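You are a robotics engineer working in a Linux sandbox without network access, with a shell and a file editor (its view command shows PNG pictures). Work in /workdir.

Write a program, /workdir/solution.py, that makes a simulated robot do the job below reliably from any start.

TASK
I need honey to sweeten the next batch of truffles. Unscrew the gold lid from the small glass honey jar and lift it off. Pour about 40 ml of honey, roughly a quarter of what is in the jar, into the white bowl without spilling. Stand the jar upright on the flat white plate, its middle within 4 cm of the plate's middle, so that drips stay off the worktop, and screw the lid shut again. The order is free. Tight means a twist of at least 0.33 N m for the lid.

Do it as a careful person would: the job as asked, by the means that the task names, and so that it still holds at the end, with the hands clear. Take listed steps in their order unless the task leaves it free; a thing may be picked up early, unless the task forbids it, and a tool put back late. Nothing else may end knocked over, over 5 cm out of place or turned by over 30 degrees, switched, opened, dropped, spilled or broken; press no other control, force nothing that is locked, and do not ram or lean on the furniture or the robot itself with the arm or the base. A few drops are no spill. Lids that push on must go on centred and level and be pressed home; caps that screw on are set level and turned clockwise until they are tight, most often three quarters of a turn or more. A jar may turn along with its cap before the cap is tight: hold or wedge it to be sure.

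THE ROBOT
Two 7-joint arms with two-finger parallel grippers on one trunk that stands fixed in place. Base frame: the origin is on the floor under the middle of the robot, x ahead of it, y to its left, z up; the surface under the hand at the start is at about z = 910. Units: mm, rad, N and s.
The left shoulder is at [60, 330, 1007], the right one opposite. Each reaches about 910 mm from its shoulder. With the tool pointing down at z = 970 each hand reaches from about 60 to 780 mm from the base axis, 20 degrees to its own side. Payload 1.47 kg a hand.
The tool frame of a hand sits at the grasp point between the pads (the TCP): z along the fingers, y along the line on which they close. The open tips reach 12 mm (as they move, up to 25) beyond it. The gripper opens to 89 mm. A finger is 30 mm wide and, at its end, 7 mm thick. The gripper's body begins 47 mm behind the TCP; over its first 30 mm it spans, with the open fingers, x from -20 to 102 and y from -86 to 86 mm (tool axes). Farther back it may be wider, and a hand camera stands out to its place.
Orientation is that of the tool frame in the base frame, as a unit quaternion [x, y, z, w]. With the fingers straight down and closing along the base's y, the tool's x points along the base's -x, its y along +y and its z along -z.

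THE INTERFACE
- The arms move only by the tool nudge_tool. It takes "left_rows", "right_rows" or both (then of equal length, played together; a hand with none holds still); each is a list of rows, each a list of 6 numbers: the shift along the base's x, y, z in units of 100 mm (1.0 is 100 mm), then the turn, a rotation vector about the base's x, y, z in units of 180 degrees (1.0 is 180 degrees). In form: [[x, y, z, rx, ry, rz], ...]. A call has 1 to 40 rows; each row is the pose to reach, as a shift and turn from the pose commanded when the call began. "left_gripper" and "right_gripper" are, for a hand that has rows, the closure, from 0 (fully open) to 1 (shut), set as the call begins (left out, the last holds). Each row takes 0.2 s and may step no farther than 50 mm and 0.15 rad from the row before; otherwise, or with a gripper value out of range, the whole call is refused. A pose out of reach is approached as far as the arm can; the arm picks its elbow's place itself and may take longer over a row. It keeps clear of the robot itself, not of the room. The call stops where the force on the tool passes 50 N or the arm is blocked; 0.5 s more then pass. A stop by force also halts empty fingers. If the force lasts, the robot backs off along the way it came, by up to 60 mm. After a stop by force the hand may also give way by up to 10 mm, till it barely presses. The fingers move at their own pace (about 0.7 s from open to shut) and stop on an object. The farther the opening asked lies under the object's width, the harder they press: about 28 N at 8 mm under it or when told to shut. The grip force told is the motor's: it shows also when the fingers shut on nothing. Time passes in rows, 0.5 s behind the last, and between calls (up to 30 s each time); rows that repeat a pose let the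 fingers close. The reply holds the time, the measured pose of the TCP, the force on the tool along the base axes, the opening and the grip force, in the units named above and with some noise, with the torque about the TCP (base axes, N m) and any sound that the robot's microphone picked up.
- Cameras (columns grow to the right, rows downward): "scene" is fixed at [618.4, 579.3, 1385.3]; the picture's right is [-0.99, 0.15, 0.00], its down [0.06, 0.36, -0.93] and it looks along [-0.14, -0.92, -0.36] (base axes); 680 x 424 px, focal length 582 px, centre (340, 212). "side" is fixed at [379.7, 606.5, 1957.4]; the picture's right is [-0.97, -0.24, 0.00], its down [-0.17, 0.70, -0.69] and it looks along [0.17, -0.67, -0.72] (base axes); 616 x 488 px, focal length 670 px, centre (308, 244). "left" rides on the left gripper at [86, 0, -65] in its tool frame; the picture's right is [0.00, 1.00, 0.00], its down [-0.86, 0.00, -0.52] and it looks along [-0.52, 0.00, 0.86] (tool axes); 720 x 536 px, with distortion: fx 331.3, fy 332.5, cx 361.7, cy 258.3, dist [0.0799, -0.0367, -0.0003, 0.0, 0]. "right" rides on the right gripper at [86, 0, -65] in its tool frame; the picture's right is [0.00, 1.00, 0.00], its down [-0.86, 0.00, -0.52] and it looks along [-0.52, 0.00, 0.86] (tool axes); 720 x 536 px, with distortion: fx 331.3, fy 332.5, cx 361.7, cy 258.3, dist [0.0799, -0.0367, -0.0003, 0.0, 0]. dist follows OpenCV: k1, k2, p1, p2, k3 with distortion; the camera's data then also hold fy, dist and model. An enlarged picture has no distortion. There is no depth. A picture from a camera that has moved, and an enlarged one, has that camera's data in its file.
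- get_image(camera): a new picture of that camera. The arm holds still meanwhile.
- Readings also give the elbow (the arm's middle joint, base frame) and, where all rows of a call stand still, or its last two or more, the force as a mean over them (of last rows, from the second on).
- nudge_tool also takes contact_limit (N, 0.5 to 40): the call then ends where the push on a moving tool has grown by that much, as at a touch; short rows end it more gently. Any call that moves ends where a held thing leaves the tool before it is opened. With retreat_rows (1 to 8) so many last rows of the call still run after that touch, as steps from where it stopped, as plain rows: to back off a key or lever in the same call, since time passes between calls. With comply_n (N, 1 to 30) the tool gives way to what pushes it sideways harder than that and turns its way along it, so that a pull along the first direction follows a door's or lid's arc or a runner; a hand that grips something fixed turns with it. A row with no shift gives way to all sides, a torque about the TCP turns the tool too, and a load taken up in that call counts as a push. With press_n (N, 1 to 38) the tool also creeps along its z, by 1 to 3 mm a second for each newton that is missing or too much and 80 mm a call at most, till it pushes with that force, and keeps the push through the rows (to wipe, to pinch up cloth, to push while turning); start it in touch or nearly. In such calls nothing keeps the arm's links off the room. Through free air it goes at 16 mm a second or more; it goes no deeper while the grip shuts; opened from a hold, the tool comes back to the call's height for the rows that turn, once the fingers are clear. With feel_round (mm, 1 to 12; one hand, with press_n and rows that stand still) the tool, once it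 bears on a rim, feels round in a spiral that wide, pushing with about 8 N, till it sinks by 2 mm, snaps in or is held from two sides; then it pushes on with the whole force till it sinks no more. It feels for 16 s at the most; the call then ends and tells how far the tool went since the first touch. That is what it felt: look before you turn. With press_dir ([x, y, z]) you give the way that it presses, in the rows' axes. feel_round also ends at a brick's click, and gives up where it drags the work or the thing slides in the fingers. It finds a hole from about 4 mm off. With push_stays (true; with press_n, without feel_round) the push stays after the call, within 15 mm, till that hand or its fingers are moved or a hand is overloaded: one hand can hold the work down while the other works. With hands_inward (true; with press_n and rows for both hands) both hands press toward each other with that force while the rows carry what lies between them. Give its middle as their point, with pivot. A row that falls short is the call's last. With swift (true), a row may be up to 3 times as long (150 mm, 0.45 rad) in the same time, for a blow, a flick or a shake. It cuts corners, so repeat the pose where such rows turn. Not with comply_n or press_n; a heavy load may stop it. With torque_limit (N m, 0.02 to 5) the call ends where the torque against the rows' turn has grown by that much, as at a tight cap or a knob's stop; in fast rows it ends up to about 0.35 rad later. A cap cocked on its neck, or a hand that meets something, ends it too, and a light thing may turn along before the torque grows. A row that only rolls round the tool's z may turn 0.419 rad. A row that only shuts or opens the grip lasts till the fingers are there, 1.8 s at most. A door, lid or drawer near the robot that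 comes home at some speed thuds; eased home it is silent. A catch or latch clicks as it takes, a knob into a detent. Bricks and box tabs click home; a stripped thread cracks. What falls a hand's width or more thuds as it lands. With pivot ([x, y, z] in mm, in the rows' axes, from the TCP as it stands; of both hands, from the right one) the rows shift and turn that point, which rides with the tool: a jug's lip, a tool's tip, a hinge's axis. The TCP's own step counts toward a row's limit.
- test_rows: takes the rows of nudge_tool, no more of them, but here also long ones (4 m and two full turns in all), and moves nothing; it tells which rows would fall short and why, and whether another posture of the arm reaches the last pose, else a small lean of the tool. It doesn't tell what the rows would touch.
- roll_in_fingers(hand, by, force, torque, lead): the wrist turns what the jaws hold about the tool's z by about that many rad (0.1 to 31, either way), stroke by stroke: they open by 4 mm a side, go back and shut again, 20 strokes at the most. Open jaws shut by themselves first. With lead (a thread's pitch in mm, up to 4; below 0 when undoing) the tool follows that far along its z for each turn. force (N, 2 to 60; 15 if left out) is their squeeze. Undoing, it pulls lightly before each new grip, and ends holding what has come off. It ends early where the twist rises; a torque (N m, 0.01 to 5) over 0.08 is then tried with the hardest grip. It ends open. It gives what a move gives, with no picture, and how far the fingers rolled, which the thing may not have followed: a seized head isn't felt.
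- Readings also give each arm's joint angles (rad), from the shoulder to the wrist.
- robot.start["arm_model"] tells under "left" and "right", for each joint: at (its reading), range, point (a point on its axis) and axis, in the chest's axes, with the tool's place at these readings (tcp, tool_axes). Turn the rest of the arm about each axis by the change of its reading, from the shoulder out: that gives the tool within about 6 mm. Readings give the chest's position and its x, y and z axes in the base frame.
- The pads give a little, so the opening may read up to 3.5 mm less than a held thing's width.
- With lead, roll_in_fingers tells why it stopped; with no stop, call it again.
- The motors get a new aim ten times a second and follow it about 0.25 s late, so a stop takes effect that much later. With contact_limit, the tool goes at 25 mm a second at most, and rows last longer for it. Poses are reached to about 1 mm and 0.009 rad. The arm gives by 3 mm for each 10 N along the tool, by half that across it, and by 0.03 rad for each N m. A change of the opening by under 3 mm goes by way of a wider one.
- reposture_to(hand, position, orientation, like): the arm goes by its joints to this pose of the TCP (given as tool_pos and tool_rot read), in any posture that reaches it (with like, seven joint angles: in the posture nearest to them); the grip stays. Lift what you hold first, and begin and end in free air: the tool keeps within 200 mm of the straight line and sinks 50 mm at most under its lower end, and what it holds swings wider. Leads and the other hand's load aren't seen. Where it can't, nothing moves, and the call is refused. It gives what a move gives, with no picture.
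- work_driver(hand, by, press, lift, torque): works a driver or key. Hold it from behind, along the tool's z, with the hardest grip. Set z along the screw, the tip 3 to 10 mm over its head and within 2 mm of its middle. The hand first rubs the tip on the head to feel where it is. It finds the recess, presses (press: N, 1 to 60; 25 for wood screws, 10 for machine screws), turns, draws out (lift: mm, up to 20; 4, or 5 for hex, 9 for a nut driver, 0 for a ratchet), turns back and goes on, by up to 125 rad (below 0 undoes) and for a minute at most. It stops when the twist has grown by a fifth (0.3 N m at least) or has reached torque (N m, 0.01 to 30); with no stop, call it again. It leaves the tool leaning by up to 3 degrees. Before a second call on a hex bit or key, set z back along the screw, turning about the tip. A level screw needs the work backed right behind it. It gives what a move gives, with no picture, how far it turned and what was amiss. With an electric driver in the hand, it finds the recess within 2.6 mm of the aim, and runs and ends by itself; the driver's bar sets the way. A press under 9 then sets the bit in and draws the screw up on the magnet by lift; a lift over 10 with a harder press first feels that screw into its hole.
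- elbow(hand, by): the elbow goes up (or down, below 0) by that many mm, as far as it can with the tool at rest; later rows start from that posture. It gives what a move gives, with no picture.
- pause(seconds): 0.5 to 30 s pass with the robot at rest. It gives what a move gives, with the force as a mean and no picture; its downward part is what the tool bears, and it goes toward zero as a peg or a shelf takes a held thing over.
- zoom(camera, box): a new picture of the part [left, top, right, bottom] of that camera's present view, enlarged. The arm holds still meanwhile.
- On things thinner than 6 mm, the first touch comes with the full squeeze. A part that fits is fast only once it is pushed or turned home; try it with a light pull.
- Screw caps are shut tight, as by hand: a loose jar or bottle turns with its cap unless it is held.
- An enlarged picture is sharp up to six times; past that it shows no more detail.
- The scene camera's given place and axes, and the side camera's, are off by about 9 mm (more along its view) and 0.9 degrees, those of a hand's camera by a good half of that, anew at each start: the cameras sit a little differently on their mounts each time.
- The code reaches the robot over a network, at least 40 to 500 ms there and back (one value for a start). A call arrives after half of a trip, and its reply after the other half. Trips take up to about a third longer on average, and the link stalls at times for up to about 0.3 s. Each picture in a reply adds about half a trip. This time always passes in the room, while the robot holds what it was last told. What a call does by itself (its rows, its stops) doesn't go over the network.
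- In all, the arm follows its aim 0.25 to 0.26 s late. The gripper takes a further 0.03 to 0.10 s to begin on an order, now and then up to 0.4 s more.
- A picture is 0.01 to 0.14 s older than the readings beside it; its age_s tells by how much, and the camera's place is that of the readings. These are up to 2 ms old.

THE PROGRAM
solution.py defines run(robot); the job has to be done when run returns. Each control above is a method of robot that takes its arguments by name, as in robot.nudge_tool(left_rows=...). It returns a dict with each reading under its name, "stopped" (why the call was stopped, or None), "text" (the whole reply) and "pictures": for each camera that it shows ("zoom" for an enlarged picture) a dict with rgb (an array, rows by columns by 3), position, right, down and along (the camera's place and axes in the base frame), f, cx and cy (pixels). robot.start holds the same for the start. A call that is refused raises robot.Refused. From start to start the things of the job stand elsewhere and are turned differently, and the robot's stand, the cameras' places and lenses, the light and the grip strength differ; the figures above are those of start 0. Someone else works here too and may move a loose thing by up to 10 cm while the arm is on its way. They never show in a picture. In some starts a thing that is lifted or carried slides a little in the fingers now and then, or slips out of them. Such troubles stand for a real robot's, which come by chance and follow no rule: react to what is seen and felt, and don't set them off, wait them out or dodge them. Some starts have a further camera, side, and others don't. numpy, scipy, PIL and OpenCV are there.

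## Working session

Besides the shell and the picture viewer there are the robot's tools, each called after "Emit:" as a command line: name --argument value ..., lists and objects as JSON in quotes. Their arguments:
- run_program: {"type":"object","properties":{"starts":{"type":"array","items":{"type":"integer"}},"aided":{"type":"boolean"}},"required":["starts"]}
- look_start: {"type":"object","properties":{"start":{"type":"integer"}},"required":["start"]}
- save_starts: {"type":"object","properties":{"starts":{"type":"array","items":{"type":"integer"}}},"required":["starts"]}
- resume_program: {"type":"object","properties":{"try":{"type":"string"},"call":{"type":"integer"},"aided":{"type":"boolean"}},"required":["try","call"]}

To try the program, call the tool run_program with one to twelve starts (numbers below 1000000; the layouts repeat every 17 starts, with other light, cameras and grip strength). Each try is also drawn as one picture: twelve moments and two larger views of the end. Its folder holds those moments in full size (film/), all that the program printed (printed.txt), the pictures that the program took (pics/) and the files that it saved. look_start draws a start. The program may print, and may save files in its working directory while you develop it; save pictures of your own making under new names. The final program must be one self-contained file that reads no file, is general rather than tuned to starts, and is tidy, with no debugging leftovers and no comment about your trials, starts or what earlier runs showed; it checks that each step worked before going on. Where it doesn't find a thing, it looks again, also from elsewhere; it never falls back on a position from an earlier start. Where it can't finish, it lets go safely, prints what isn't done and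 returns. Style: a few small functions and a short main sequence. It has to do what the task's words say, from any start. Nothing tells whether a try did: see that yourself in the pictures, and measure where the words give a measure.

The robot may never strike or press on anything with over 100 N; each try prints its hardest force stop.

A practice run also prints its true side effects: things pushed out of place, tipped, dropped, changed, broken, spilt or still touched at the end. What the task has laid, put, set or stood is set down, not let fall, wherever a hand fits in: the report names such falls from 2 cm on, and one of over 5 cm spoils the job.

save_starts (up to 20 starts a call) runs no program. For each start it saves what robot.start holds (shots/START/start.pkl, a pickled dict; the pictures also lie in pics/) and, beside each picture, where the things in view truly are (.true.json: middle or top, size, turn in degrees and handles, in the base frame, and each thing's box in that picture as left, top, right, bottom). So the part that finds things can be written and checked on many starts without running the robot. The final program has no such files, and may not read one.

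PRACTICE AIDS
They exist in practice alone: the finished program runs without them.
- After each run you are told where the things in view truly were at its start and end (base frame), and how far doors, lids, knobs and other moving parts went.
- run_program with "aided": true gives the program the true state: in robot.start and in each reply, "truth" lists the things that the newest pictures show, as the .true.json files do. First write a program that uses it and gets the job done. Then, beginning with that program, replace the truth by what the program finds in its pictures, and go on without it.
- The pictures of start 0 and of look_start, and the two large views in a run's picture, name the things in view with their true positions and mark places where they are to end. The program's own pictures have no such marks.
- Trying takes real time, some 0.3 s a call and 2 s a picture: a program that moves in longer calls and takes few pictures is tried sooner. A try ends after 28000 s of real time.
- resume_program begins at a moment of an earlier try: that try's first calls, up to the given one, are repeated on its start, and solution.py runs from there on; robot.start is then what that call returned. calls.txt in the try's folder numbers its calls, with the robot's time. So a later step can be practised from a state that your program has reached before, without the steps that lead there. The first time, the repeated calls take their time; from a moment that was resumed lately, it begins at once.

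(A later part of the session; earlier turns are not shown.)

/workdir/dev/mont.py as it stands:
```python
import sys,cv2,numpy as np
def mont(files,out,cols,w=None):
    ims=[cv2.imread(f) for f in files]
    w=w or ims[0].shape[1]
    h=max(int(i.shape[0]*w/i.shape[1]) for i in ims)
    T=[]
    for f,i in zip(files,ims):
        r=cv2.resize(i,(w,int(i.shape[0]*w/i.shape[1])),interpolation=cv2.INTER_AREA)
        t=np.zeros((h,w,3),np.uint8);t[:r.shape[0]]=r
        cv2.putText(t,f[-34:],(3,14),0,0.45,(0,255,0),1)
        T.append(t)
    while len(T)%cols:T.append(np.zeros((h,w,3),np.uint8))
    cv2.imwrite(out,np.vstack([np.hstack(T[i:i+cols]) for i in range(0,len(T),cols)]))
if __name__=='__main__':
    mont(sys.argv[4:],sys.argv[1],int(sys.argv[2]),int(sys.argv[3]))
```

View /workdir/runs/040_start120/film.png

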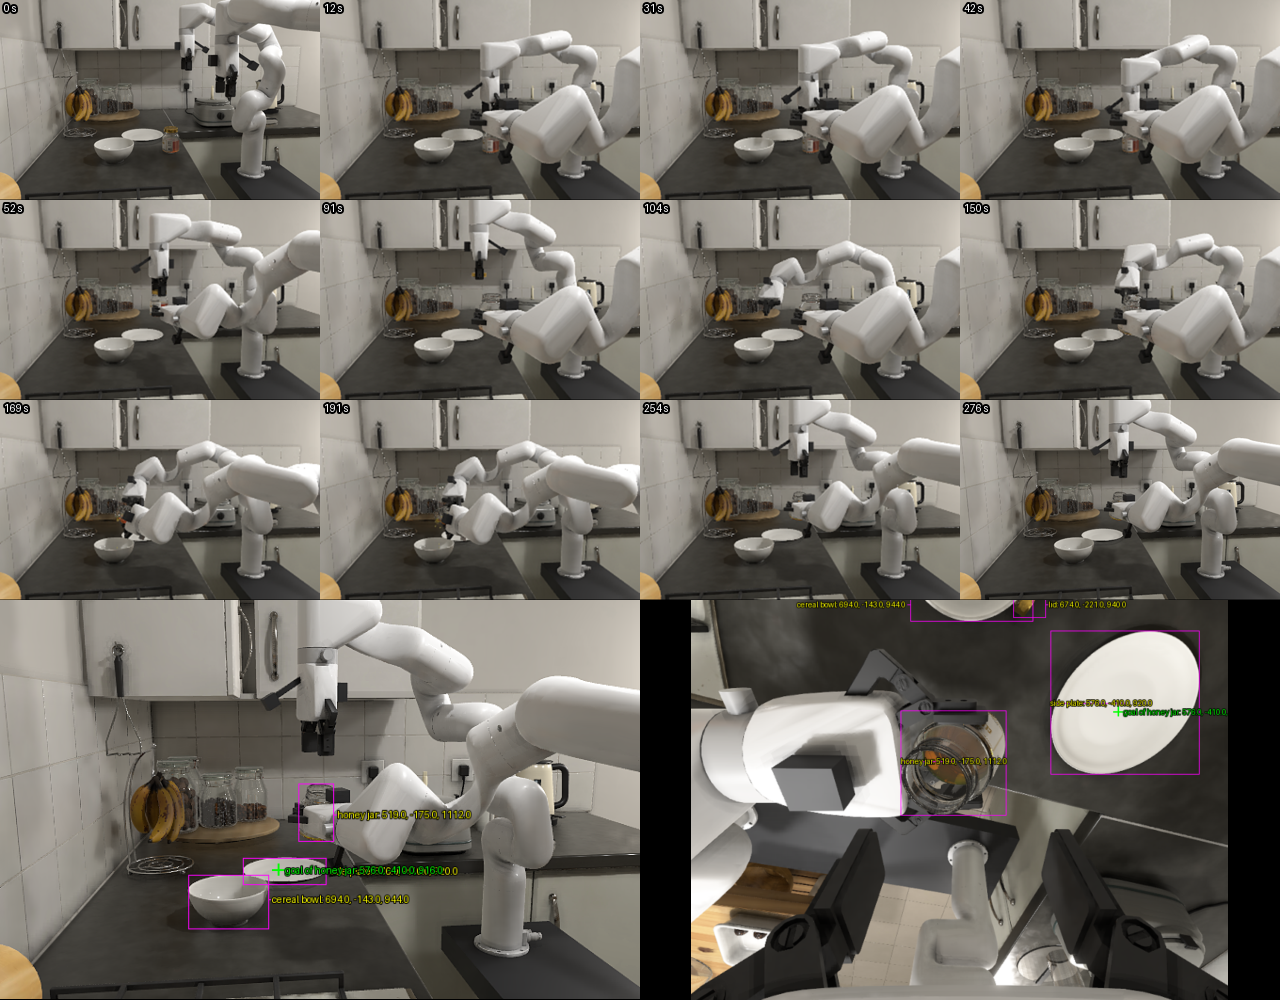

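```bash
cd /workdir && sed -n 165,180p runs/040_start120/log.txt | cut -c1-220; sed -n 340,360p runs/040_start120/log.txt | cut -c1-220; cat runs/040_start126/printed.txt; grep -n "fit_round jar\|FAIL\|Failure" runs/040_start126/log.txt | head -40
```

```text
      R p[518.8, -180.0, 1182.4] F[-0.8, 0.6, -0.3] T[0.0, 0.02, 0.02] w58.9 g28.6 q[ 0.1  0.1  0.3  1.3 -0.   1.8 -2.7]
      fingers rolled: -5.934
      strokes: 3
      stopped: it has come off its thread and is still held
   # unscrew None
[43] tNone get_image {'camera': 'right'} honey jar [519.0, -180.0, 1120.0] tilt 1 yaw 90.0; cereal bowl [694.0, -143.0, 944.0] tilt 0 yaw -170.0; lid [518.0, -180.0, 1172.0] tilt 0 yaw 69.0;
   # fit_round lid [ 519.4 -180.5 1178.8] match 0.76
[44] tNone get_image {'camera': 'left'} honey jar [519.0, -180.0, 1120.0] tilt 1 yaw 90.0; cereal bowl [694.0, -143.0, 944.0] tilt 0 yaw -170.0; lid [518.0, -180.0, 1172.0] tilt 0 yaw 69.0;
   # fit_round jar [ 519.9 -180.7 1181.1] match 0.66
   # fit_sides [ 520.  -179.6 1114.6] tilt -0.3
   # jar_mouth (array([ 520. , -179.3, 1181.1]), np.float64(-0.3053252745064811))
[45] tNone get_image {'camera': 'left'} honey jar [519.0, -180.0, 1120.0] tilt 1 yaw 90.0; cereal bowl [694.0, -143.0, 944.0] tilt 0 yaw -170.0; lid [518.0, -180.0, 1172.0] tilt 0 yaw 69.0;
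   # fit_round jar [ 519.3 -181.9 1178.8] match 0.68
   # fit_sides [ 519.4 -180.9 1114.6] tilt -0.2
   # jar_mouth (array([ 519.4, -180.6, 1178.8]), np.float64(-0.21553827827369976))
[46] t88.3 nudge_tool {'right_rows': 12, 'contact_limit': 10}
      R p[485.0, -309.6, 1122.4] F[-0.7, 0.2, 1.3] T[0.02, 0.0, -0.01] w0.0 g20.2 q[ 0.1 -0.3 -0.3  2.1  0.7  1.4 -1.6]
   # STEP pour done
[99] t236.5 nudge_tool {'right_rows': 1, 'right_gripper': 0}
      L p[518.5, 150.5, 1150.7] F[0.25, -0.01, -3.35] T[-0.01, -0.02, 0.0] w67.2 g27.5 q[ 0.1 -0.2 -0.2  2.3  1.6  1.4  1. ]
      R p[485.4, -309.5, 1122.3] F[0.01, -0.06, -0.04] T[0.01, 0.01, -0.01] w88.8 g0.0 q[ 0.1 -0.3 -0.3  2.1  0.7  1.4 -1.6]
[100] t237.7 nudge_tool {'right_rows': 3}
      L p[518.5, 150.4, 1150.7] F[-0.3, 0.1, -3.2] T[0.0, -0.01, -0.02] w67.2 g26.7 q[ 0.1 -0.2 -0.2  2.3  1.6  1.4  1. ]
      R p[470.9, -358.8, 1177.5] F[-0.1, 0.2, -1.6] T[0.01, 0.0, -0.01] w88.8 g0.1 q[ 0.  -0.3 -0.4  1.9  0.6  1.6 -1.6]
[101] t240.3 nudge_tool {'right_rows': 9}
      L p[518.8, 150.6, 1150.8] F[-1.6, 0.1, -3.9] T[0.01, -0.01, -0.02] w67.2 g27.3 q[ 0.1 -0.2 -0.2  2.3  1.6  1.4  1. ]
      R p[521.1, -179.1, 1238.2] F[0.4, -0.4, 0.1] T[-0.03, 0.02, 0.02] w88.8 g0.0 q[ 0.2  0.3  0.2  0.9 -0.   2.   0.1]
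[102] t243.7 nudge_tool {'left_rows': 14}
      L p[520.7, -181.3, 1112.1] F[0.6, 0.1, -3.4] T[-0.01, -0.03, -0.02] w67.2 g26.9 q[0.6 0.2 0.1 1.9 2.2 0.8 0.7]
      R p[520.5, -179.5, 1238.5] F[0.2, 0.0, -0.5] T[-0.01, 0.01, 0.01] w88.8 g0.0 q[ 0.2  0.3  0.2  0.9 -0.   2.   0.1]
[103] tNone get_image {'camera': 'left'} honey jar [519.0, -178.0, 1111.0] tilt 18 yaw 89.0; cereal bowl [694.0, -143.0, 944.0] tilt 0 yaw -170.0; lid [674.0, -221.0, 940.0] tilt 90 yaw -10.0;
   # fit_round jar [ 516.2 -218.2 1188.6] match 0.29
   # jar_mouth FAILURE the jar is not seen at the hand
   # present_jar FAILURE the jar is not seen at the hand
   # lid_on_neck FAILURE the jar is not seen at the hand
   # STEP close_jar FAILED the jar is not seen at the hand
[104] t245.0 nudge_tool {'right_rows': 1, 'right_gripper': 0}
layout 7 mode 3
[20] retry open_jar: the lid is not seen at the hand
[32] retry open_jar: the right hand was stopped: stopped in row 4 (right hand): the held thing left the tool; the commanded pose is now the measured one
[43] retry open_jar: the right hand was stopped: stopped in row 11 (right hand): the held thing left the tool; the commanded pose is now the measured one
[82] retry pour: the bowl is not where it was
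Poured about 37 ml of honey
[124] retry close_jar: left the tool
[134] retry close_jar: the lid did not come off
[139] retry close_jar: the jar is not seen at the hand
[144] retry close_jar: the jar is not seen at the hand
[149] retry close_jar: the jar is not seen at the hand
Not done: screw the lid shut (the jar is not seen at the hand)
[149] retry place_jar: the jar is not shut
[149] retry place_jar: the jar is not shut
[149] retry place_jar: the jar is not shut
[149] retry place_jar: the jar is not shut
[149] retry place_jar: the jar is not shut
Not done: stand the jar on the plate (the jar is not shut)
[153] retry let_go: the jar is not seen at the hand
[157] retry let_go: the jar is not seen at the hand
[161] retry let_go: the jar is not seen at the hand
[165] retry let_go: the jar is not seen at the hand
[169] retry let_go: the jar is not seen at the hand
Not done: let go (the jar is not seen at the hand)
90:   # pick_jar FAILURE the lid is not seen at the hand
91:   # STEP open_jar FAILED the lid is not seen at the hand
133:   # carry FAILURE the right hand was stopped: stopped in row 4 (right hand): the held thing left the tool; the commanded pose is now the measured one
134:   # hand_over FAILURE the right hand was stopped: stopped in row 4 (right hand): the held thing left the tool; the commanded pose is now the measured one
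135:   # STEP open_jar FAILED the right hand was stopped: stopped in row 4 (right hand): the held thing left the tool; the commanded pose is now the measured one
172:   # carry FAILURE the right hand was stopped: stopped in row 11 (right hand): the held thing left the tool; the commanded pose is now the measured one
173:   # hand_over FAILURE the right hand was stopped: stopped in row 11 (right hand): the held thing left the tool; the commanded pose is now the measured one
174:   # STEP open_jar FAILED the right hand was stopped: stopped in row 11 (right hand): the held thing left the tool; the commanded pose is now the measured one
244:   # fit_round jar [ 517.6 -206.  1175. ] match 0.83
248:   # fit_round jar [ 524.1 -199.4 1178.3] match 0.85
303:   # STEP pour FAILED the bowl is not where it was
421:   # fit_round jar [ 523.2 -198.2 1179.6] match 0.83
432:   # seat_lid FAILURE left the tool
433:   # STEP close_jar FAILED left the tool
448:   # fit_round jar [ 522.3 -200.1 1180.6] match 0.88
469:   # unscrew FAILURE the lid did not come off
470:   # STEP close_jar FAILED the lid did not come off
484:   # fit_round jar [ 529.1 -206.5 1197. ] match 0.27
485:   # jar_mouth FAILURE the jar is not seen at the hand
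486:   # present_jar FAILURE the jar is not seen at the hand
487:   # lid_on_neck FAILURE the jar is not seen at the hand
488:   # STEP close_jar FAILED the jar is not seen at the hand
503:   # fit_round jar [ 529.1 -207.4 1195.4] match 0.34
504:   # jar_mouth FAILURE the jar is not seen at the hand
505:   # present_jar FAILURE the jar is not seen at the hand
506:   # lid_on_neck FAILURE the jar is not seen at the hand
507:   # STEP close_jar FAILED the jar is not seen at the hand
522:   # fit_round jar [ 529.4 -204.8 1195.9] match 0.24
523:   # jar_mouth FAILURE the jar is not seen at the hand
524:   # present_jar FAILURE the jar is not seen at the hand
525:   # lid_on_neck FAILURE the jar is not seen at the hand
526:   # STEP close_jar FAILED the jar is not seen at the hand
527:   # STEP place_jar FAILED the jar is not shut
528:   # STEP place_jar FAILED the jar is not shut
529:   # STEP place_jar FAILED the jar is not shut
530:   # STEP place_jar FAILED the jar is not shut
531:   # STEP place_jar FAILED the jar is not shut
542:   # fit_round jar [ 528.3 -210.2 1194. ] match 0.22
543:   # jar_mouth FAILURE the jar is not seen at the hand
544:   # present_jar FAILURE the jar is not seen at the hand
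```

```bash
cd /workdir && grep -n "get_image\|FIXTURE\|STEP" runs/040_start120/log.txt | sed -n 14,50p | cut -c1-230; sed -n 196,342p runs/040_start120/log.txt | grep -v "^      R" | cut -c1-170 | grep -v "fit_round\|get_image" | head -120
```

```text
113:[26] tNone get_image {'camera': 'right'} honey jar [466.0, -222.0, 958.0] tilt 0 yaw 89.0; cereal bowl [694.0, -143.0, 944.0] tilt 0 yaw -170.0; lid [466.0, -222.0, 1002.0] tilt 0 yaw 89.0;
121:[28] tNone get_image {'camera': 'right'} honey jar [466.0, -222.0, 958.0] tilt 0 yaw 89.0; cereal bowl [694.0, -143.0, 944.0] tilt 0 yaw -170.0; lid [466.0, -222.0, 1002.0] tilt 0 yaw 89.0;
126:[30] tNone get_image {'camera': 'right'} honey jar [466.0, -222.0, 958.0] tilt 0 yaw 89.0; cereal bowl [694.0, -143.0, 944.0] tilt 0 yaw -170.0; lid [466.0, -222.0, 1002.0] tilt 0 yaw 89.0;
143:[35] tNone get_image {'camera': 'right'} honey jar [518.0, -180.0, 1121.0] tilt 1 yaw 89.0; cereal bowl [694.0, -143.0, 944.0] tilt 0 yaw -170.0; lid [518.0, -181.0, 1166.0] tilt 1 yaw 89.0;
158:[40] tNone get_image {'camera': 'right'} honey jar [518.0, -180.0, 1120.0] tilt 1 yaw 89.0; cereal bowl [694.0, -143.0, 944.0] tilt 0 yaw -170.0; lid [518.0, -181.0, 1164.0] tilt 1 yaw 89.0;
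170:[43] tNone get_image {'camera': 'right'} honey jar [519.0, -180.0, 1120.0] tilt 1 yaw 90.0; cereal bowl [694.0, -143.0, 944.0] tilt 0 yaw -170.0; lid [518.0, -180.0, 1172.0] tilt 0 yaw 69.0;
172:[44] tNone get_image {'camera': 'left'} honey jar [519.0, -180.0, 1120.0] tilt 1 yaw 90.0; cereal bowl [694.0, -143.0, 944.0] tilt 0 yaw -170.0; lid [518.0, -180.0, 1172.0] tilt 0 yaw 69.0;
176:[45] tNone get_image {'camera': 'left'} honey jar [519.0, -180.0, 1120.0] tilt 1 yaw 90.0; cereal bowl [694.0, -143.0, 944.0] tilt 0 yaw -170.0; lid [518.0, -180.0, 1172.0] tilt 0 yaw 69.0;
183:   # STEP open_jar done
190:[49] tNone get_image {'camera': 'right'} honey jar [520.0, 151.0, 1155.0] tilt 1 yaw 90.0; cereal bowl [694.0, -143.0, 944.0] tilt 0 yaw -170.0; lid [551.0, -185.0, 1134.0] tilt 34 yaw -84.0;
195:   # FIXTURE stale bowl [16.  57.8  0. ]
202:   # FIXTURE drop
222:[58] tNone get_image {'camera': 'right'} honey jar [658.0, -110.0, 1083.0] tilt 56 yaw 113.0; cereal bowl [694.0, -143.0, 944.0] tilt 0 yaw -170.0; lid [674.0, -221.0, 940.0] tilt 90 yaw -10.0;
239:   # STEP pour FAILED the bowl is not where it was
246:[66] tNone get_image {'camera': 'right'} honey jar [520.0, 153.0, 1148.0] tilt 15 yaw 89.0; cereal bowl [694.0, -143.0, 944.0] tilt 0 yaw -170.0; lid [674.0, -221.0, 940.0] tilt 90 yaw -10.0;
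266:[72] tNone get_image {'camera': 'right'} honey jar [639.0, -161.0, 1083.0] tilt 57 yaw 119.0; cereal bowl [694.0, -143.0, 944.0] tilt 0 yaw -170.0; lid [674.0, -221.0, 940.0] tilt 90 yaw -10.0;
274:[75] tNone get_image {'camera': 'right'} honey jar [636.0, -161.0, 1081.0] tilt 66 yaw 123.0; cereal bowl [694.0, -143.0, 944.0] tilt 0 yaw -170.0; lid [674.0, -221.0, 940.0] tilt 90 yaw -10.0;
282:[78] tNone get_image {'camera': 'right'} honey jar [638.0, -162.0, 1079.0] tilt 68 yaw 123.0; cereal bowl [694.0, -143.0, 944.0] tilt 0 yaw -170.0; lid [674.0, -221.0, 940.0] tilt 90 yaw -10.0;
290:[81] tNone get_image {'camera': 'right'} honey jar [637.0, -163.0, 1080.0] tilt 70 yaw 124.0; cereal bowl [694.0, -143.0, 944.0] tilt 0 yaw -170.0; lid [674.0, -221.0, 940.0] tilt 90 yaw -10.0;
298:[84] tNone get_image {'camera': 'right'} honey jar [638.0, -163.0, 1080.0] tilt 72 yaw 125.0; cereal bowl [694.0, -143.0, 944.0] tilt 0 yaw -170.0; lid [674.0, -221.0, 940.0] tilt 90 yaw -10.0;
306:[87] tNone get_image {'camera': 'right'} honey jar [638.0, -162.0, 1079.0] tilt 74 yaw 126.0; cereal bowl [694.0, -143.0, 944.0] tilt 0 yaw -170.0; lid [674.0, -221.0, 940.0] tilt 90 yaw -10.0;
314:[90] tNone get_image {'camera': 'right'} honey jar [638.0, -162.0, 1080.0] tilt 75 yaw 126.0; cereal bowl [694.0, -143.0, 944.0] tilt 0 yaw -170.0; lid [674.0, -221.0, 940.0] tilt 90 yaw -10.0;
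341:   # STEP pour done
354:[103] tNone get_image {'camera': 'left'} honey jar [519.0, -178.0, 1111.0] tilt 18 yaw 89.0; cereal bowl [694.0, -143.0, 944.0] tilt 0 yaw -170.0; lid [674.0, -221.0, 940.0] tilt 90 yaw -10.0;
359:   # STEP close_jar FAILED the jar is not seen at the hand
373:[108] tNone get_image {'camera': 'left'} honey jar [519.0, -175.0, 1113.0] tilt 19 yaw 89.0; cereal bowl [694.0, -143.0, 944.0] tilt 0 yaw -170.0; lid [674.0, -221.0, 940.0] tilt 90 yaw -10.0;
378:   # STEP close_jar FAILED the jar is not seen at the hand
392:[113] tNone get_image {'camera': 'left'} honey jar [520.0, -176.0, 1112.0] tilt 18 yaw 89.0; cereal bowl [694.0, -143.0, 944.0] tilt 0 yaw -170.0; lid [674.0, -221.0, 940.0] tilt 90 yaw -10.0;
397:   # STEP close_jar FAILED the jar is not seen at the hand
411:[118] tNone get_image {'camera': 'left'} honey jar [518.0, -176.0, 1112.0] tilt 19 yaw 89.0; cereal bowl [694.0, -143.0, 944.0] tilt 0 yaw -170.0; lid [674.0, -221.0, 940.0] tilt 90 yaw -10.0;
416:   # STEP close_jar FAILED the jar is not seen at the hand
430:[123] tNone get_image {'camera': 'left'} honey jar [519.0, -175.0, 1113.0] tilt 18 yaw 89.0; cereal bowl [694.0, -143.0, 944.0] tilt 0 yaw -170.0; lid [674.0, -221.0, 940.0] tilt 90 yaw -10.0;
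435:   # STEP close_jar FAILED the jar is not seen at the hand
436:   # STEP place_jar FAILED the jar is not shut
437:   # STEP place_jar FAILED the jar is not shut
438:   # STEP place_jar FAILED the jar is not shut
439:   # STEP place_jar FAILED the jar is not shut
[50] t98.0 nudge_tool {'right_rows': 7}
      L p[520.2, 149.1, 1149.8] F[0.2, 0.2, -3.7] T[0.04, 0.02, -0.01] w67.2 g27.3 q[ 0.2 -0.2 -0.3  2.3  1.6  1.4  1. ]
[51] t100.5 nudge_tool {'right_rows': 5}
      L p[520.1, 149.1, 1149.9] F[0.0, -0.3, -5.2] T[-0.01, 0.01, 0.02] w67.2 g27.2 q[ 0.2 -0.2 -0.3  2.3  1.6  1.4  1. ]
   # FIXTURE drop
[52] t102.3 nudge_tool {'right_rows': 1, 'right_gripper': 0.2}
      L p[520.1, 149.1, 1149.9] F[-0.07, -0.02, -4.03] T[-0.03, -0.01, 0.0] w67.2 g27.4 q[ 0.2 -0.2 -0.3  2.3  1.6  1.4  1. ]
[53] t103.8 nudge_tool {'right_rows': 1, 'right_gripper': 1}
      L p[520.1, 149.1, 1149.9] F[-0.04, -0.28, -4.0] T[-0.02, -0.02, -0.02] w67.2 g27.3 q[ 0.2 -0.2 -0.3  2.3  1.6  1.4  1. ]
[54] t106.8 nudge_tool {'left_rows': 12}
      L p[689.3, -93.8, 1122.0] F[0.3, 0.3, -3.3] T[0.04, 0.03, 0.04] w67.2 g27.4 q[ 0.5  0.5 -0.   1.6  2.1  0.8  0.9]
[55] t108.7 nudge_tool {'left_rows': 6}
      L p[667.4, -106.8, 1104.6] F[0.4, 0.3, -2.3] T[0.02, 0.01, 0.02] w67.2 g27.0 q[0.5 0.4 0.  1.6 2.1 0.8 1.3]
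[56] t110.3 nudge_tool {'left_rows': 5}
      L p[659.2, -110.8, 1083.3] F[-0.1, 0.2, -3.4] T[0.01, -0.05, 0.03] w67.2 g27.6 q[0.4 0.4 0.1 1.7 2.2 0.8 1.7]
[57] t140.9 pause {'seconds': 30}
      L p[659.3, -110.7, 1083.4] F[0.02, 0.03, -3.98] T[-0.03, -0.01, 0.02] w67.2 g27.2 q[0.4 0.4 0.1 1.7 2.2 0.8 1.7]
   # weigh 285.7101836298115
[59] t142.1 nudge_tool {'left_rows': 1}
      L p[659.5, -109.5, 1084.5] F[0.0, 0.6, -4.5] T[0.0, -0.04, 0.03] w67.2 g26.9 q[0.4 0.4 0.1 1.7 2.2 0.8 1.7]
[60] t143.8 nudge_tool {'left_rows': 5}
      L p[667.8, -105.6, 1104.8] F[0.1, 0.3, -4.5] T[0.04, -0.03, -0.02] w67.2 g27.3 q[0.5 0.4 0.  1.6 2.1 0.8 1.3]
[61] t145.6 nudge_tool {'left_rows': 6}
      L p[689.4, -95.7, 1120.3] F[-0.1, 0.4, -2.8] T[-0.03, -0.01, -0.02] w67.2 g27.8 q[ 0.5  0.5 -0.   1.5  2.1  0.8  0.9]
[62] t148.2 nudge_tool {'left_rows': 9}
      L p[519.1, 150.1, 1151.9] F[-0.2, 0.3, -3.1] T[-0.01, -0.01, 0.0] w67.2 g27.3 q[ 0.1 -0.2 -0.2  2.3  1.6  1.4  1. ]
[63] t149.8 nudge_tool {'right_rows': 5}
      L p[519.6, 149.8, 1151.5] F[-0.5, 0.2, -3.6] T[0.01, 0.01, -0.03] w67.2 g27.4 q[ 0.1 -0.2 -0.2  2.3  1.6  1.4  1. ]
   # STEP pour FAILED the bowl is not where it was
[64] t150.7 nudge_tool {'left_rows': 1}
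      L p[520.6, 150.7, 1149.1] F[0.9, 0.0, -3.8] T[0.0, -0.01, -0.04] w67.2 g27.6 q[ 0.1 -0.2 -0.2  2.3  1.6  1.4  1. ]
[65] t152.7 nudge_tool {'right_rows': 7}
      L p[520.6, 150.5, 1149.1] F[0.3, 0.0, -4.6] T[-0.03, 0.02, -0.03] w67.2 g27.3 q[ 0.1 -0.2 -0.2  2.3  1.6  1.4  1. ]
   # locate bowl [ 695.5 -143.1  978.7]
[67] t155.3 nudge_tool {'right_rows': 7}
      L p[520.6, 150.4, 1149.0] F[-0.3, 0.0, -3.6] T[0.01, -0.02, -0.02] w67.2 g26.6 q[ 0.1 -0.2 -0.2  2.3  1.6  1.4  1. ]
[68] t156.9 nudge_tool {'right_rows': 5}
      L p[520.3, 150.5, 1149.1] F[0.2, 0.4, -4.3] T[0.06, 0.02, 0.03] w67.2 g27.1 q[ 0.1 -0.2 -0.2  2.3  1.6  1.4  1. ]
[69] t160.3 nudge_tool {'left_rows': 14}
      L p[673.0, -154.4, 1118.7] F[0.4, 0.0, -3.7] T[0.04, 0.0, -0.02] w67.2 g27.2 q[ 0.6  0.5 -0.   1.4  2.1  0.7  0.9]
[70] t162.2 nudge_tool {'left_rows': 6}
      L p[650.8, -160.1, 1105.3] F[-0.5, -0.5, -3.1] T[-0.03, -0.03, 0.01] w67.2 g27.5 q[0.5 0.5 0.1 1.5 2.1 0.7 1.4]
[71] t163.8 nudge_tool {'left_rows': 5}
      L p[641.5, -165.1, 1083.4] F[0.4, 0.0, -3.4] T[0.02, -0.03, 0.02] w67.2 g27.1 q[0.5 0.5 0.1 1.6 2.2 0.7 1.7]
[73] t165.6 nudge_tool {'left_rows': 4}
      L p[639.6, -164.8, 1081.5] F[0.6, 0.6, -3.3] T[0.05, 0.02, -0.01] w67.2 g27.4 q[0.4 0.5 0.2 1.6 2.2 0.7 1.9]
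[74] t168.8 pause {'seconds': 2.5}
      L p[639.3, -165.0, 1081.3] F[-0.06, -0.03, -4.0] T[0.03, -0.05, 0.01] w67.2 g27.2 q[0.4 0.5 0.2 1.6 2.2 0.7 1.9]
[76] t170.0 nudge_tool {'left_rows': 1}
      L p[640.4, -165.2, 1079.5] F[-0.5, -0.1, -3.9] T[-0.01, -0.03, 0.03] w67.2 g26.9 q[0.4 0.5 0.2 1.6 2.2 0.7 1.9]
[77] t173.2 pause {'seconds': 2.5}
      L p[640.4, -165.1, 1079.3] F[-0.01, -0.12, -3.88] T[0.05, -0.04, 0.01] w67.2 g27.0 q[0.4 0.5 0.2 1.6 2.2 0.7 1.9]
[79] t174.4 nudge_tool {'left_rows': 1}
      L p[640.5, -166.1, 1080.3] F[0.0, 0.5, -4.5] T[0.02, -0.07, -0.01] w67.2 g26.7 q[0.4 0.5 0.2 1.6 2.2 0.7 1.9]
[80] t177.5 pause {'seconds': 2.5}
      L p[640.5, -166.2, 1080.3] F[0.09, -0.03, -3.78] T[-0.01, -0.04, 0.02] w67.2 g27.6 q[0.4 0.5 0.2 1.6 2.2 0.7 1.9]
[82] t178.8 nudge_tool {'left_rows': 1}
      L p[640.6, -166.1, 1080.6] F[0.0, -0.4, -2.8] T[0.02, -0.04, -0.02] w67.2 g27.1 q[0.5 0.5 0.1 1.6 2.2 0.7 2. ]
[83] t181.9 pause {'seconds': 2.5}
      L p[640.6, -166.1, 1080.6] F[-0.01, 0.02, -3.7] T[-0.03, -0.01, 0.02] w67.2 g27.1 q[0.5 0.5 0.1 1.6 2.2 0.7 2. ]
[85] t183.1 nudge_tool {'left_rows': 1}
      L p[640.6, -165.0, 1079.0] F[0.6, 0.4, -3.9] T[0.01, -0.01, 0.0] w67.2 g26.8 q[0.5 0.5 0.2 1.6 2.2 0.7 2. ]
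[86] t186.2 pause {'seconds': 2.5}
      L p[640.9, -164.8, 1079.3] F[0.01, 0.09, -3.49] T[0.02, -0.02, -0.01] w67.2 g27.2 q[0.5 0.5 0.2 1.6 2.2 0.7 2. ]
[88] t187.5 nudge_tool {'left_rows': 1}
      L p[641.1, -165.1, 1080.0] F[0.2, -0.3, -3.3] T[0.05, -0.04, 0.0] w67.2 g26.8 q[0.5 0.5 0.2 1.6 2.2 0.7 2. ]
[89] t190.6 pause {'seconds': 2.5}
      L p[641.1, -165.3, 1080.2] F[-0.03, -0.08, -3.41] T[-0.05, -0.05, -0.02] w67.2 g27.2 q[0.5 0.5 0.2 1.6 2.2 0.7 2. ]
[91] t191.8 nudge_tool {'left_rows': 1}
      L p[640.9, -165.3, 1080.7] F[0.1, -0.1, -3.7] T[0.02, -0.05, 0.04] w67.2 g27.0 q[0.5 0.5 0.2 1.6 2.2 0.7 2.1]
[92] t194.9 pause {'seconds': 2.5}
      L p[641.1, -165.1, 1079.7] F[-0.05, 0.03, -3.33] T[0.02, 0.0, 0.02] w67.2 g27.0 q[0.5 0.5 0.2 1.6 2.2 0.7 2.1]
[93] t196.4 nudge_tool {'left_rows': 4}
      L p[642.0, -165.4, 1084.7] F[0.0, -0.4, -3.7] T[0.03, -0.05, 0.01] w67.2 g27.6 q[0.5 0.5 0.1 1.6 2.2 0.7 1.7]
[94] t227.0 pause {'seconds': 30}
      L p[641.6, -165.6, 1084.6] F[0.04, 0.03, -3.35] T[0.03, -0.03, 0.01] w67.2 g27.1 q[0.5 0.5 0.1 1.6 2.2 0.7 1.7]
   # weigh 240.48470230147453
[95] t228.6 nudge_tool {'left_rows': 5}
      L p[651.0, -161.0, 1104.2] F[-1.0, 0.5, -3.6] T[-0.02, -0.03, 0.01] w67.2 g27.4 q[0.5 0.5 0.1 1.5 2.1 0.7 1.4]
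[96] t230.5 nudge_tool {'left_rows': 6}
      L p[673.2, -152.4, 1120.3] F[-0.5, 0.0, -4.0] T[0.0, 0.0, -0.01] w67.2 g27.0 q[0.5 0.5 0.  1.4 2.1 0.8 0.9]
[97] t233.3 nudge_tool {'left_rows': 10}
      L p[518.6, 150.6, 1151.1] F[0.5, -0.3, -3.5] T[0.0, 0.02, -0.02] w67.2 g27.0 q[ 0.1 -0.2 -0.2  2.3  1.6  1.4  1. ]
[98] t235.0 nudge_tool {'right_rows': 5}
      L p[518.4, 150.3, 1150.7] F[-0.7, -0.2, -3.7] T[-0.01, 0.01, -0.01] w67.2 g27.4 q[ 0.1 -0.2 -0.2  2.3  1.6  1.4  1. ]
   # STEP pour done
[99] t236.5 nudge_tool {'right_rows': 1, 'right_gripper': 0}
```

```bash
cd /workdir && python dev/mont.py /tmp/m1.png 2 640 runs/040_start120/v045.png runs/040_start120/v103.png runs/040_start126/v139.png runs/040_start126/v129.png; ls runs/040_start126/v1[23]*.png
```

```text
runs/040_start126/v122.png
runs/040_start126/v129.png
runs/040_start126/v130.png
runs/040_start126/v132.png
runs/040_start126/v139.png
```

View /tmp/m1.png

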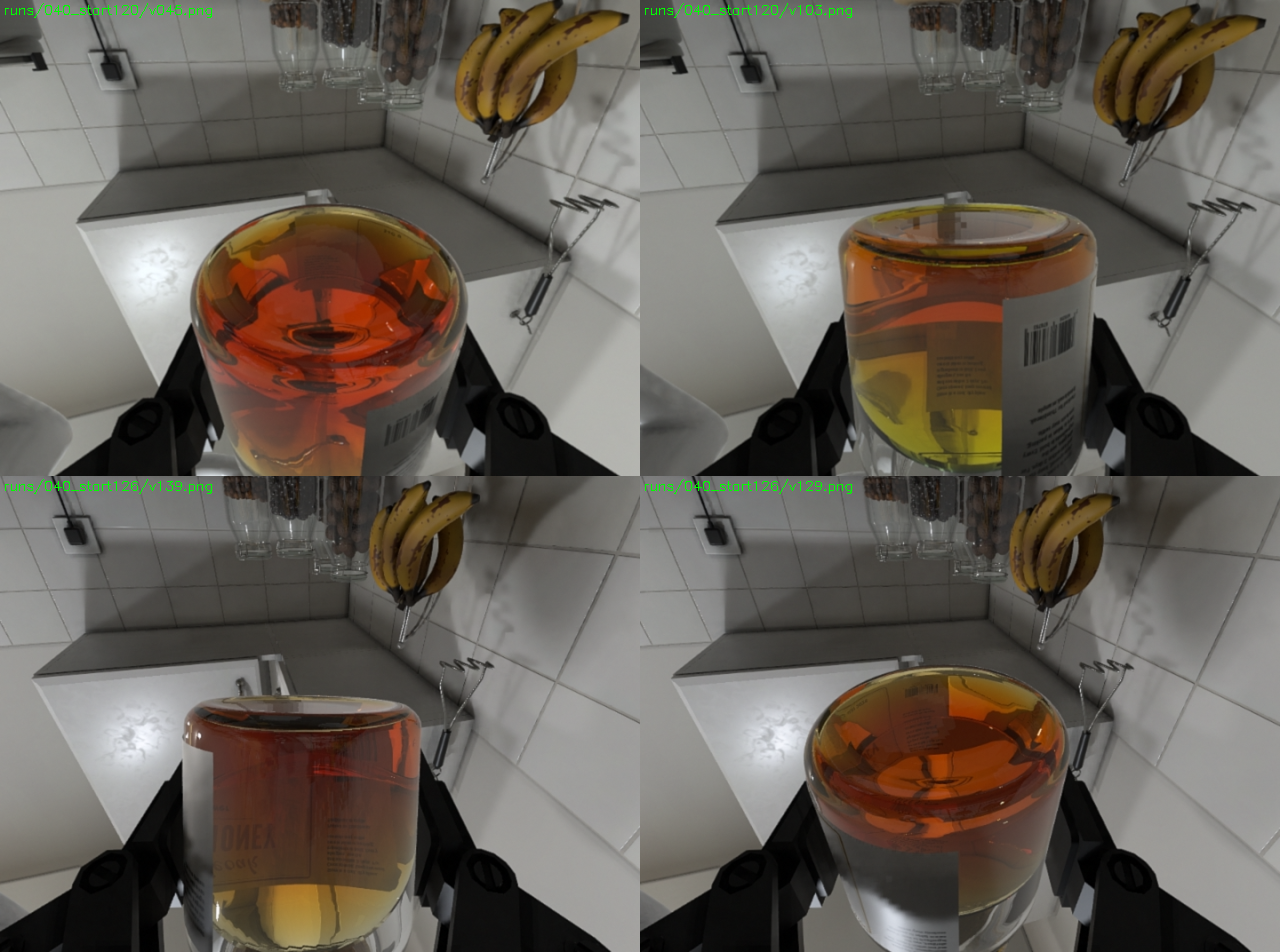

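```bash
cd /workdir && sed -n 415,490p runs/040_start126/log.txt | cut -c1-230; for r in runs/03[0-9]_start* runs/02[5-9]_start*; do [ -f $r/log.txt ] && grep -H "fit_sides" $r/log.txt | awk '{t=$NF; if (t>3||t<-3) print}' | head -2; done
```

```text
      L p[518.8, 147.6, 1150.4] F[-0.6, 0.6, -3.5] T[-0.02, -0.02, 0.02] w69.3 g27.0 q[ 0.1 -0.2 -0.2  2.3  1.6  1.4  1. ]
      R p[518.8, -199.7, 1239.7] F[-0.1, -0.6, 0.4] T[0.0, -0.03, -0.01] w58.1 g23.9 q[ 0.3  0.2 -0.1  0.9  0.   2.  -2.6]
[121] t303.0 nudge_tool {'left_rows': 14}
      L p[520.6, -198.2, 1113.6] F[0.2, 0.9, -2.1] T[0.07, 0.02, -0.03] w69.3 g28.1 q[0.6 0.3 0.1 1.8 2.2 0.7 0.7]
      R p[518.9, -199.0, 1238.8] F[0.7, -0.8, 0.1] T[0.01, 0.01, -0.01] w58.1 g23.3 q[ 0.3  0.2 -0.1  0.9  0.   2.  -2.6]
[122] tNone get_image {'camera': 'left'} honey jar [521.0, -200.0, 1120.0] tilt 1 yaw -78.0; cereal bowl [626.0, -335.0, 944.0] tilt 0 yaw -116.0; lid [520.0, -200.0, 1251.0] tilt 0 yaw -117.0;
   # fit_round jar [ 523.2 -198.2 1179.6] match 0.83
   # fit_sides [ 522.9 -198.2 1113.6] tilt 1.4
   # jar_mouth (array([ 523.4, -199.7, 1179.6]), np.float64(1.3731603697815005))
   # present_jar [ 523.4 -199.7 1179.6]
   # FIXTURE drop
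[123] t304.9 nudge_tool {'right_rows': 1, 'right_gripper': 0.2}
      L p[520.8, -198.1, 1113.3] F[-0.05, 0.28, -3.43] T[0.0, 0.02, 0.01] w69.3 g27.6 q[0.6 0.3 0.1 1.8 2.2 0.7 0.7]
      R p[519.0, -199.4, 1238.7] F[0.04, -0.22, 0.1] T[-0.02, 0.03, 0.02] w70.8 g0.1 q[ 0.3  0.2 -0.1  0.9  0.   2.  -2.6]
[124] t306.5 nudge_tool {'right_rows': 1, 'right_gripper': 1}
      L p[520.8, -198.1, 1113.3] F[-0.1, 0.21, -3.55] T[-0.02, 0.01, -0.03] w69.3 g28.4 q[0.6 0.3 0.1 1.8 2.2 0.7 0.7]
      R p[519.1, -199.4, 1238.6] F[0.18, -0.07, -0.01] T[-0.02, -0.01, -0.02] w0.2 g22.2 q[ 0.3  0.2 -0.1  0.9  0.   2.  -2.6]
   # seat_lid FAILURE left the tool
   # STEP close_jar FAILED left the tool
[125] t308.1 nudge_tool {'right_rows': 1, 'right_gripper': 0}
      L p[520.8, -198.1, 1113.3] F[0.08, -0.05, -3.18] T[0.02, -0.01, 0.0] w69.3 g27.3 q[0.6 0.3 0.1 1.8 2.2 0.7 0.7]
      R p[519.2, -199.5, 1238.6] F[-0.04, -0.06, -0.08] T[0.02, 0.0, 0.02] w88.8 g0.0 q[ 0.3  0.2 -0.1  0.9  0.   2.  -2.6]
[126] t309.4 nudge_tool {'right_rows': 3}
      L p[520.8, -198.1, 1113.4] F[0.1, -0.3, -3.5] T[-0.01, 0.02, 0.04] w69.3 g27.8 q[0.6 0.3 0.1 1.8 2.2 0.7 0.7]
      R p[519.4, -199.3, 1266.7] F[1.0, -0.6, 0.5] T[0.02, 0.01, 0.04] w88.8 g0.1 q[ 0.3  0.5 -0.1  0.4  0.   2.2 -2.6]
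      right hand out of reach, approached as far as the arm can: row 2 (row 2: the arm is stretched; short by 23.0 mm and 0.0 rad)
[127] t314.1 nudge_tool {'right_rows': 19}
      L p[520.9, -198.0, 1113.3] F[0.6, -0.2, -3.9] T[0.04, 0.0, 0.0] w69.3 g27.6 q[0.6 0.3 0.1 1.8 2.2 0.7 0.7]
      R p[520.3, -200.2, 1238.3] F[-1.8, 0.4, -0.7] T[-0.01, 0.03, 0.01] w88.8 g0.0 q[ 0.5  0.2 -0.3  0.9  0.1  2.  -0. ]
[128] t315.1 nudge_tool {'left_rows': 1}
      L p[520.1, -200.5, 1113.9] F[-0.2, -0.1, -4.8] T[0.0, 0.02, 0.0] w69.3 g27.6 q[0.6 0.3 0.1 1.8 2.2 0.7 0.7]
      R p[520.4, -200.4, 1238.5] F[0.3, -0.6, 0.5] T[-0.01, 0.0, -0.01] w88.8 g0.0 q[ 0.5  0.2 -0.3  0.9  0.1  2.  -0. ]
[129] tNone get_image {'camera': 'left'} honey jar [520.0, -202.0, 1121.0] tilt 1 yaw -79.0; cereal bowl [626.0, -335.0, 944.0] tilt 0 yaw -116.0; lid [521.0, -202.0, 1169.0] tilt 1 yaw -115.0;
   # fit_round jar [ 522.3 -200.1 1180.6] match 0.88
   # fit_sides [ 522.  -200.  1113.9] tilt 1.3
   # jar_mouth (array([ 522.4, -201.4, 1180.6]), np.float64(1.2556043287244796))
   # present_jar [ 522.4 -201.4 1180.6]
[130] tNone get_image {'camera': 'right'} honey jar [520.0, -201.0, 1121.0] tilt 1 yaw -79.0; cereal bowl [626.0, -335.0, 944.0] tilt 0 yaw -116.0; lid [521.0, -202.0, 1169.0] tilt 1 yaw -115.0;
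   # fit_round lid [ 521.7 -201.1 1176.2] match 0.79
   # lid_on_neck True
[131] t317.7 nudge_tool {'right_rows': 1, 'right_gripper': 0.12}
      L p[520.2, -200.4, 1114.4] F[-0.09, -0.04, -3.49] T[0.02, -0.03, 0.01] w69.3 g27.1 q[0.6 0.3 0.1 1.8 2.2 0.7 0.7]
      R p[520.5, -200.5, 1238.5] F[-0.07, 0.2, -0.27] T[0.01, -0.02, 0.0] w78.9 g0.1 q[ 0.5  0.2 -0.3  0.9  0.1  2.  -0. ]
[132] tNone get_image {'camera': 'right'} honey jar [520.0, -201.0, 1121.0] tilt 1 yaw -79.0; cereal bowl [626.0, -335.0, 944.0] tilt 0 yaw -116.0; lid [521.0, -202.0, 1169.0] tilt 1 yaw -115.0;
   # fit_round lid [ 521.8 -201.  1176.2] match 0.83
[133] t319.6 nudge_tool {'right_rows': 2}
      L p[520.0, -200.4, 1114.4] F[0.1, 0.5, -3.6] T[0.02, 0.01, 0.0] w69.3 g27.7 q[0.6 0.3 0.1 1.8 2.2 0.7 0.7]
      R p[521.6, -201.8, 1179.9] F[-0.1, -0.1, -0.1] T[0.01, 0.02, -0.03] w78.9 g0.1 q[ 0.6  0.1 -0.3  1.3  0.   1.7 -0. ]
[134] t343.0 roll_in_fingers {'hand': 'right', 'by': -12, 'force': 28, 'torque': 2, 'lead': -3}
      L p[520.1, -200.2, 1114.0] F[-0.09, 0.0, -3.44] T[-0.01, 0.02, 0.02] w69.3 g27.7 q[0.6 0.3 0.1 1.8 2.2 0.8 0.7]
      R p[539.4, -221.8, 1177.1] F[0.15, -0.16, -0.07] T[0.02, 0.0, 0.03] w0.4 g21.6 q[ 0.4  0.1 -0.2  1.3  0.   1.7 -2.8]
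      fingers rolled: -1.868
      strokes: 2
      stopped: the grip shut on nothing
   # unscrew FAILURE the lid did not come off
   # STEP close_jar FAILED the lid did not come off
[135] t344.6 nudge_tool {'right_rows': 1, 'right_gripper': 0}
      L p[520.5, -196.8, 1117.6] F[-2.66, 5.7, -2.29] T[-0.45, -0.25, 0.12] w69.3 g27.9 q[0.6 0.3 0.1 1.8 2.2 0.8 0.7]
      R p[541.7, -228.0, 1175.0] F[2.55, -5.74, -1.48] T[-0.16, -0.04, -0.08] w87.7 g0.1 q[ 0.4  0.1 -0.2  1.3 -0.   1.7 -2.8]
[136] t346.0 nudge_tool {'right_rows': 3}
      L p[520.1, -200.3, 1113.8] F[-0.5, 0.5, -3.3] T[-0.01, 0.03, 0.01] w69.3 g27.8 q[0.6 0.3 0.1 1.8 2.2 0.8 0.7]
      R p[539.6, -218.5, 1251.4] F[0.1, 0.6, -0.7] T[0.0, -0.01, 0.01] w88.5 g0.1 q[ 0.3  0.4 -0.2  0.7  0.   2.1 -2.8]
[137] t350.8 nudge_tool {'right_rows': 20}
      L p[520.2, -200.1, 1114.0] F[-0.3, -0.6, -3.1] T[0.02, 0.0, 0.01] w69.3 g27.4 q[0.6 0.3 0.1 1.8 2.2 0.8 0.7]
      R p[518.7, -201.0, 1238.8] F[0.7, 0.1, -0.3] T[0.02, -0.01, -0.01] w88.5 g0.1 q[ 0.6  0.2 -0.4  1.   0.1  2.  -0. ]
[138] t351.8 nudge_tool {'left_rows': 1}
      L p[520.2, -200.1, 1114.0] F[0.3, 0.6, -3.2] T[-0.03, 0.01, 0.03] w69.3 g27.7 q[0.6 0.3 0.1 1.8 2.2 0.8 0.7]
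      R p[518.6, -201.0, 1239.0] F[-0.3, -0.5, -0.5] T[-0.03, 0.0, 0.0] w88.5 g0.0 q[ 0.6  0.2 -0.4  1.   0.1  2.  -0. ]
[139] tNone get_image {'camera': 'left'} honey jar [518.0, -192.0, 1121.0] tilt 26 yaw -35.0; cereal bowl [626.0, -335.0, 944.0] tilt 0 yaw -116.0; lid [512.0, -173.0, 1163.0] tilt 26 yaw -130.0;
   # fit_round jar [ 529.1 -206.5 1197. ] match 0.27
   # jar_mouth FAILURE the jar is not seen at the hand
   # present_jar FAILURE the jar is not seen at the hand
   # lid_on_neck FAILURE the jar is not seen at the hand
   # STEP close_jar FAILED the jar is not seen at the hand
[140] t353.5 nudge_tool {'right_rows': 1, 'right_gripper': 0}
      L p[520.2, -200.1, 1114.0] F[0.09, -0.1, -3.45] T[-0.01, -0.01, 0.02] w69.3 g28.1 q[0.6 0.3 0.1 1.8 2.2 0.8 0.7]
runs/026_start47/log.txt:   # fit_sides [ 495.5 -140.5 1112.9] tilt -3.3
runs/029_start69/log.txt:   # fit_sides [ 459.9 -222.7 1111.9] tilt -8.4
runs/029_start73/log.txt:   # fit_sides [ 459.7 -241.4 1114.7] tilt -4.2
runs/029_start76/log.txt:   # fit_sides [ 538.  -240.1 1112.1] tilt -3.2
```

```bash
cd /workdir && for s in 119 121 128 129 130 131; do echo "== $s"; cat runs/040_start$s/printed.txt | cut -c1-200; grep -A6 "roll_in_fingers.*by': -12" runs/040_start$s/log.txt | grep "R p\|rolled\|strokes\|stopped" | cut -c1-120; done
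```

```text
== 119
layout 0 mode 0
[20] retry open_jar: the lid is not seen at the hand
[47] retry open_jar: the lid could not be lifted off
[76] retry pour: the bowl is not where it was
Poured about 41 ml of honey
[124] retry close_jar: the lid is not seen at the hand
[215] retry place_jar: the plate is not where it was
      R p[537.9, -241.0, 1182.5] F[0.0, -0.3, 0.3] T[0.01, 0.01, 0.02] w58.6 g27.4 q[ 0.   0.1  0.2  1.3 -0.   1.7 -2.7]
      fingers rolled: -5.76
      strokes: 3
      stopped: it has come off its thread and is still held
      R p[540.5, -245.5, 1186.5] F[0.2, 2.0, 1.5] T[0.05, -0.04, 0.01] w59.8 g27.9 q[ 0.2  0.1 -0.   1.2 -0.   1.8 -2.7]
      fingers rolled: -2.618
      strokes: 2
      stopped: it has come off its thread and is still held
== 121
layout 2 mode 2
[20] retry open_jar: the lid is not seen at the hand
[59] retry pour: the bowl is not where it was
Poured about 37 ml of honey
[96] retry close_jar: left the tool
[125] retry close_jar: the lid was not found
[154] retry close_jar: the lid was not found
[183] retry close_jar: the lid was not found
[212] retry close_jar: the lid was not found
Not done: screw the lid shut (the lid was not found)
[212] retry place_jar: the jar is not shut
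[212] retry place_jar: the jar is not shut
[212] retry place_jar: the jar is not shut
[212] retry place_jar: the jar is not shut
[212] retry place_jar: the jar is not shut
Not done: stand the jar on the plate (the jar is not shut)
      R p[540.2, -299.2, 1181.5] F[0.3, -0.9, -0.3] T[0.02, -0.02, 0.04] w58.5 g27.6 q[-0.   0.1  0.1  1.3 -0.   1.7 -2.
      fingers rolled: -5.585
      strokes: 3
      stopped: it has come off its thread and is still held
== 128
layout 9 mode 1
[20] retry open_jar: the lid is not seen at the hand
[62] retry pour: the bowl is not where it was
Poured about 41 ml of honey
[127] retry close_jar: the lid was missed
[140] retry close_jar: the lid was missed
[153] retry close_jar: the lid was missed
[166] retry close_jar: the lid was missed
[179] retry close_jar: the lid was missed
Not done: screw the lid shut (the lid was missed)
[179] retry place_jar: the jar is not shut
[179] retry place_jar: the jar is not shut
[179] retry place_jar: the jar is not shut
[179] retry place_jar: the jar is not shut
[179] retry place_jar: the jar is not shut
Not done: stand the jar on the plate (the jar is not shut)
      R p[538.3, -301.6, 1181.4] F[0.3, 0.1, -0.2] T[0.03, -0.01, 0.02] w58.5 g27.7 q[ 0.1  0.1 -0.   1.3  0.   1.7 -2.6
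      fingers rolled: -5.585
      strokes: 3
      stopped: it has come off its thread and is still held
== 129
layout 10 mode 2
[21] retry open_jar: the lid is not seen at the hand
[61] retry pour: the bowl is not where it was
Poured about 40 ml of honey
[99] retry close_jar: left the tool
[119] retry close_jar: the lid was missed
[132] retry close_jar: the lid was missed
[145] retry close_jar: the lid was missed
[227] retry place_jar: the search was stopped: stopped in row 3 (right hand): the force on the tool passed its limit at 50 N (the readings are from after the stop); the commanded pose is now the measu
[234] retry place_jar: the search was stopped: stopped in row 2 (right hand): the force on the tool passed its limit at 50 N (the readings are from after the stop); the commanded pose is now the measu
[241] retry place_jar: the search was stopped: stopped in row 3 (right hand): the force on the tool passed its limit at 50 N (the readings are from after the stop); the commanded pose is now the measu
[251] retry place_jar: the plate is not where it was
      R p[522.5, -199.2, 1182.1] F[-0.1, -0.3, -0.2] T[-0.01, -0.02, 0.02] w58.6 g27.6 q[ 0.2  0.1  0.1  1.3 -0.   1.7 -
      fingers rolled: -5.76
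      strokes: 3
      stopped: it has come off its thread and is still held
== 130
layout 11 mode 3
[20] retry open_jar: the lid is not seen at the hand
[60] retry pour: the bowl is not where it was
Poured about 41 ml of honey
[100] retry close_jar: left the tool
[145] retry place_jar: the plate is not where it was
      R p[523.7, -179.6, 1179.3] F[0.3, -0.6, -1.0] T[0.0, -0.03, -0.01] w57.8 g27.7 q[ 0.2  0.1  0.2  1.3 -0.   1.7 -2.
      fingers rolled: -5.934
      strokes: 3
      stopped: it has come off its thread and is still held
      R p[521.6, -178.4, 1187.7] F[-0.2, 0.0, 0.1] T[0.0, 0.01, 0.01] w59.2 g28.0 q[ 0.4  0.1 -0.1  1.2  0.   1.8 -2.6]
      fingers rolled: -5.76
      strokes: 3
      stopped: it has come off its thread and is still held
== 131
layout 12 mode 0
[20] retry open_jar: the lid is not seen at the hand
[48] retry open_jar: the lid could not be lifted off
[78] retry pour: the bowl is not where it was
Poured about 41 ml of honey
[151] retry place_jar: the plate is not where it was
      R p[518.7, -179.9, 1183.1] F[0.8, -1.2, -0.6] T[-0.01, -0.01, 0.0] w59.2 g27.8 q[ 0.1  0.1  0.2  1.3 -0.   1.8 -2.
      fingers rolled: -5.934
      strokes: 3
      stopped: it has come off its thread and is still held
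      R p[518.6, -181.1, 1182.2] F[-0.1, -0.2, -0.7] T[0.0, 0.01, 0.0] w59.5 g27.9 q[ 0.2  0.1  0.1  1.3 -0.   1.8 -2.5]
      fingers rolled: -5.76
      strokes: 5
      stopped: it has come off its thread and is still held
```

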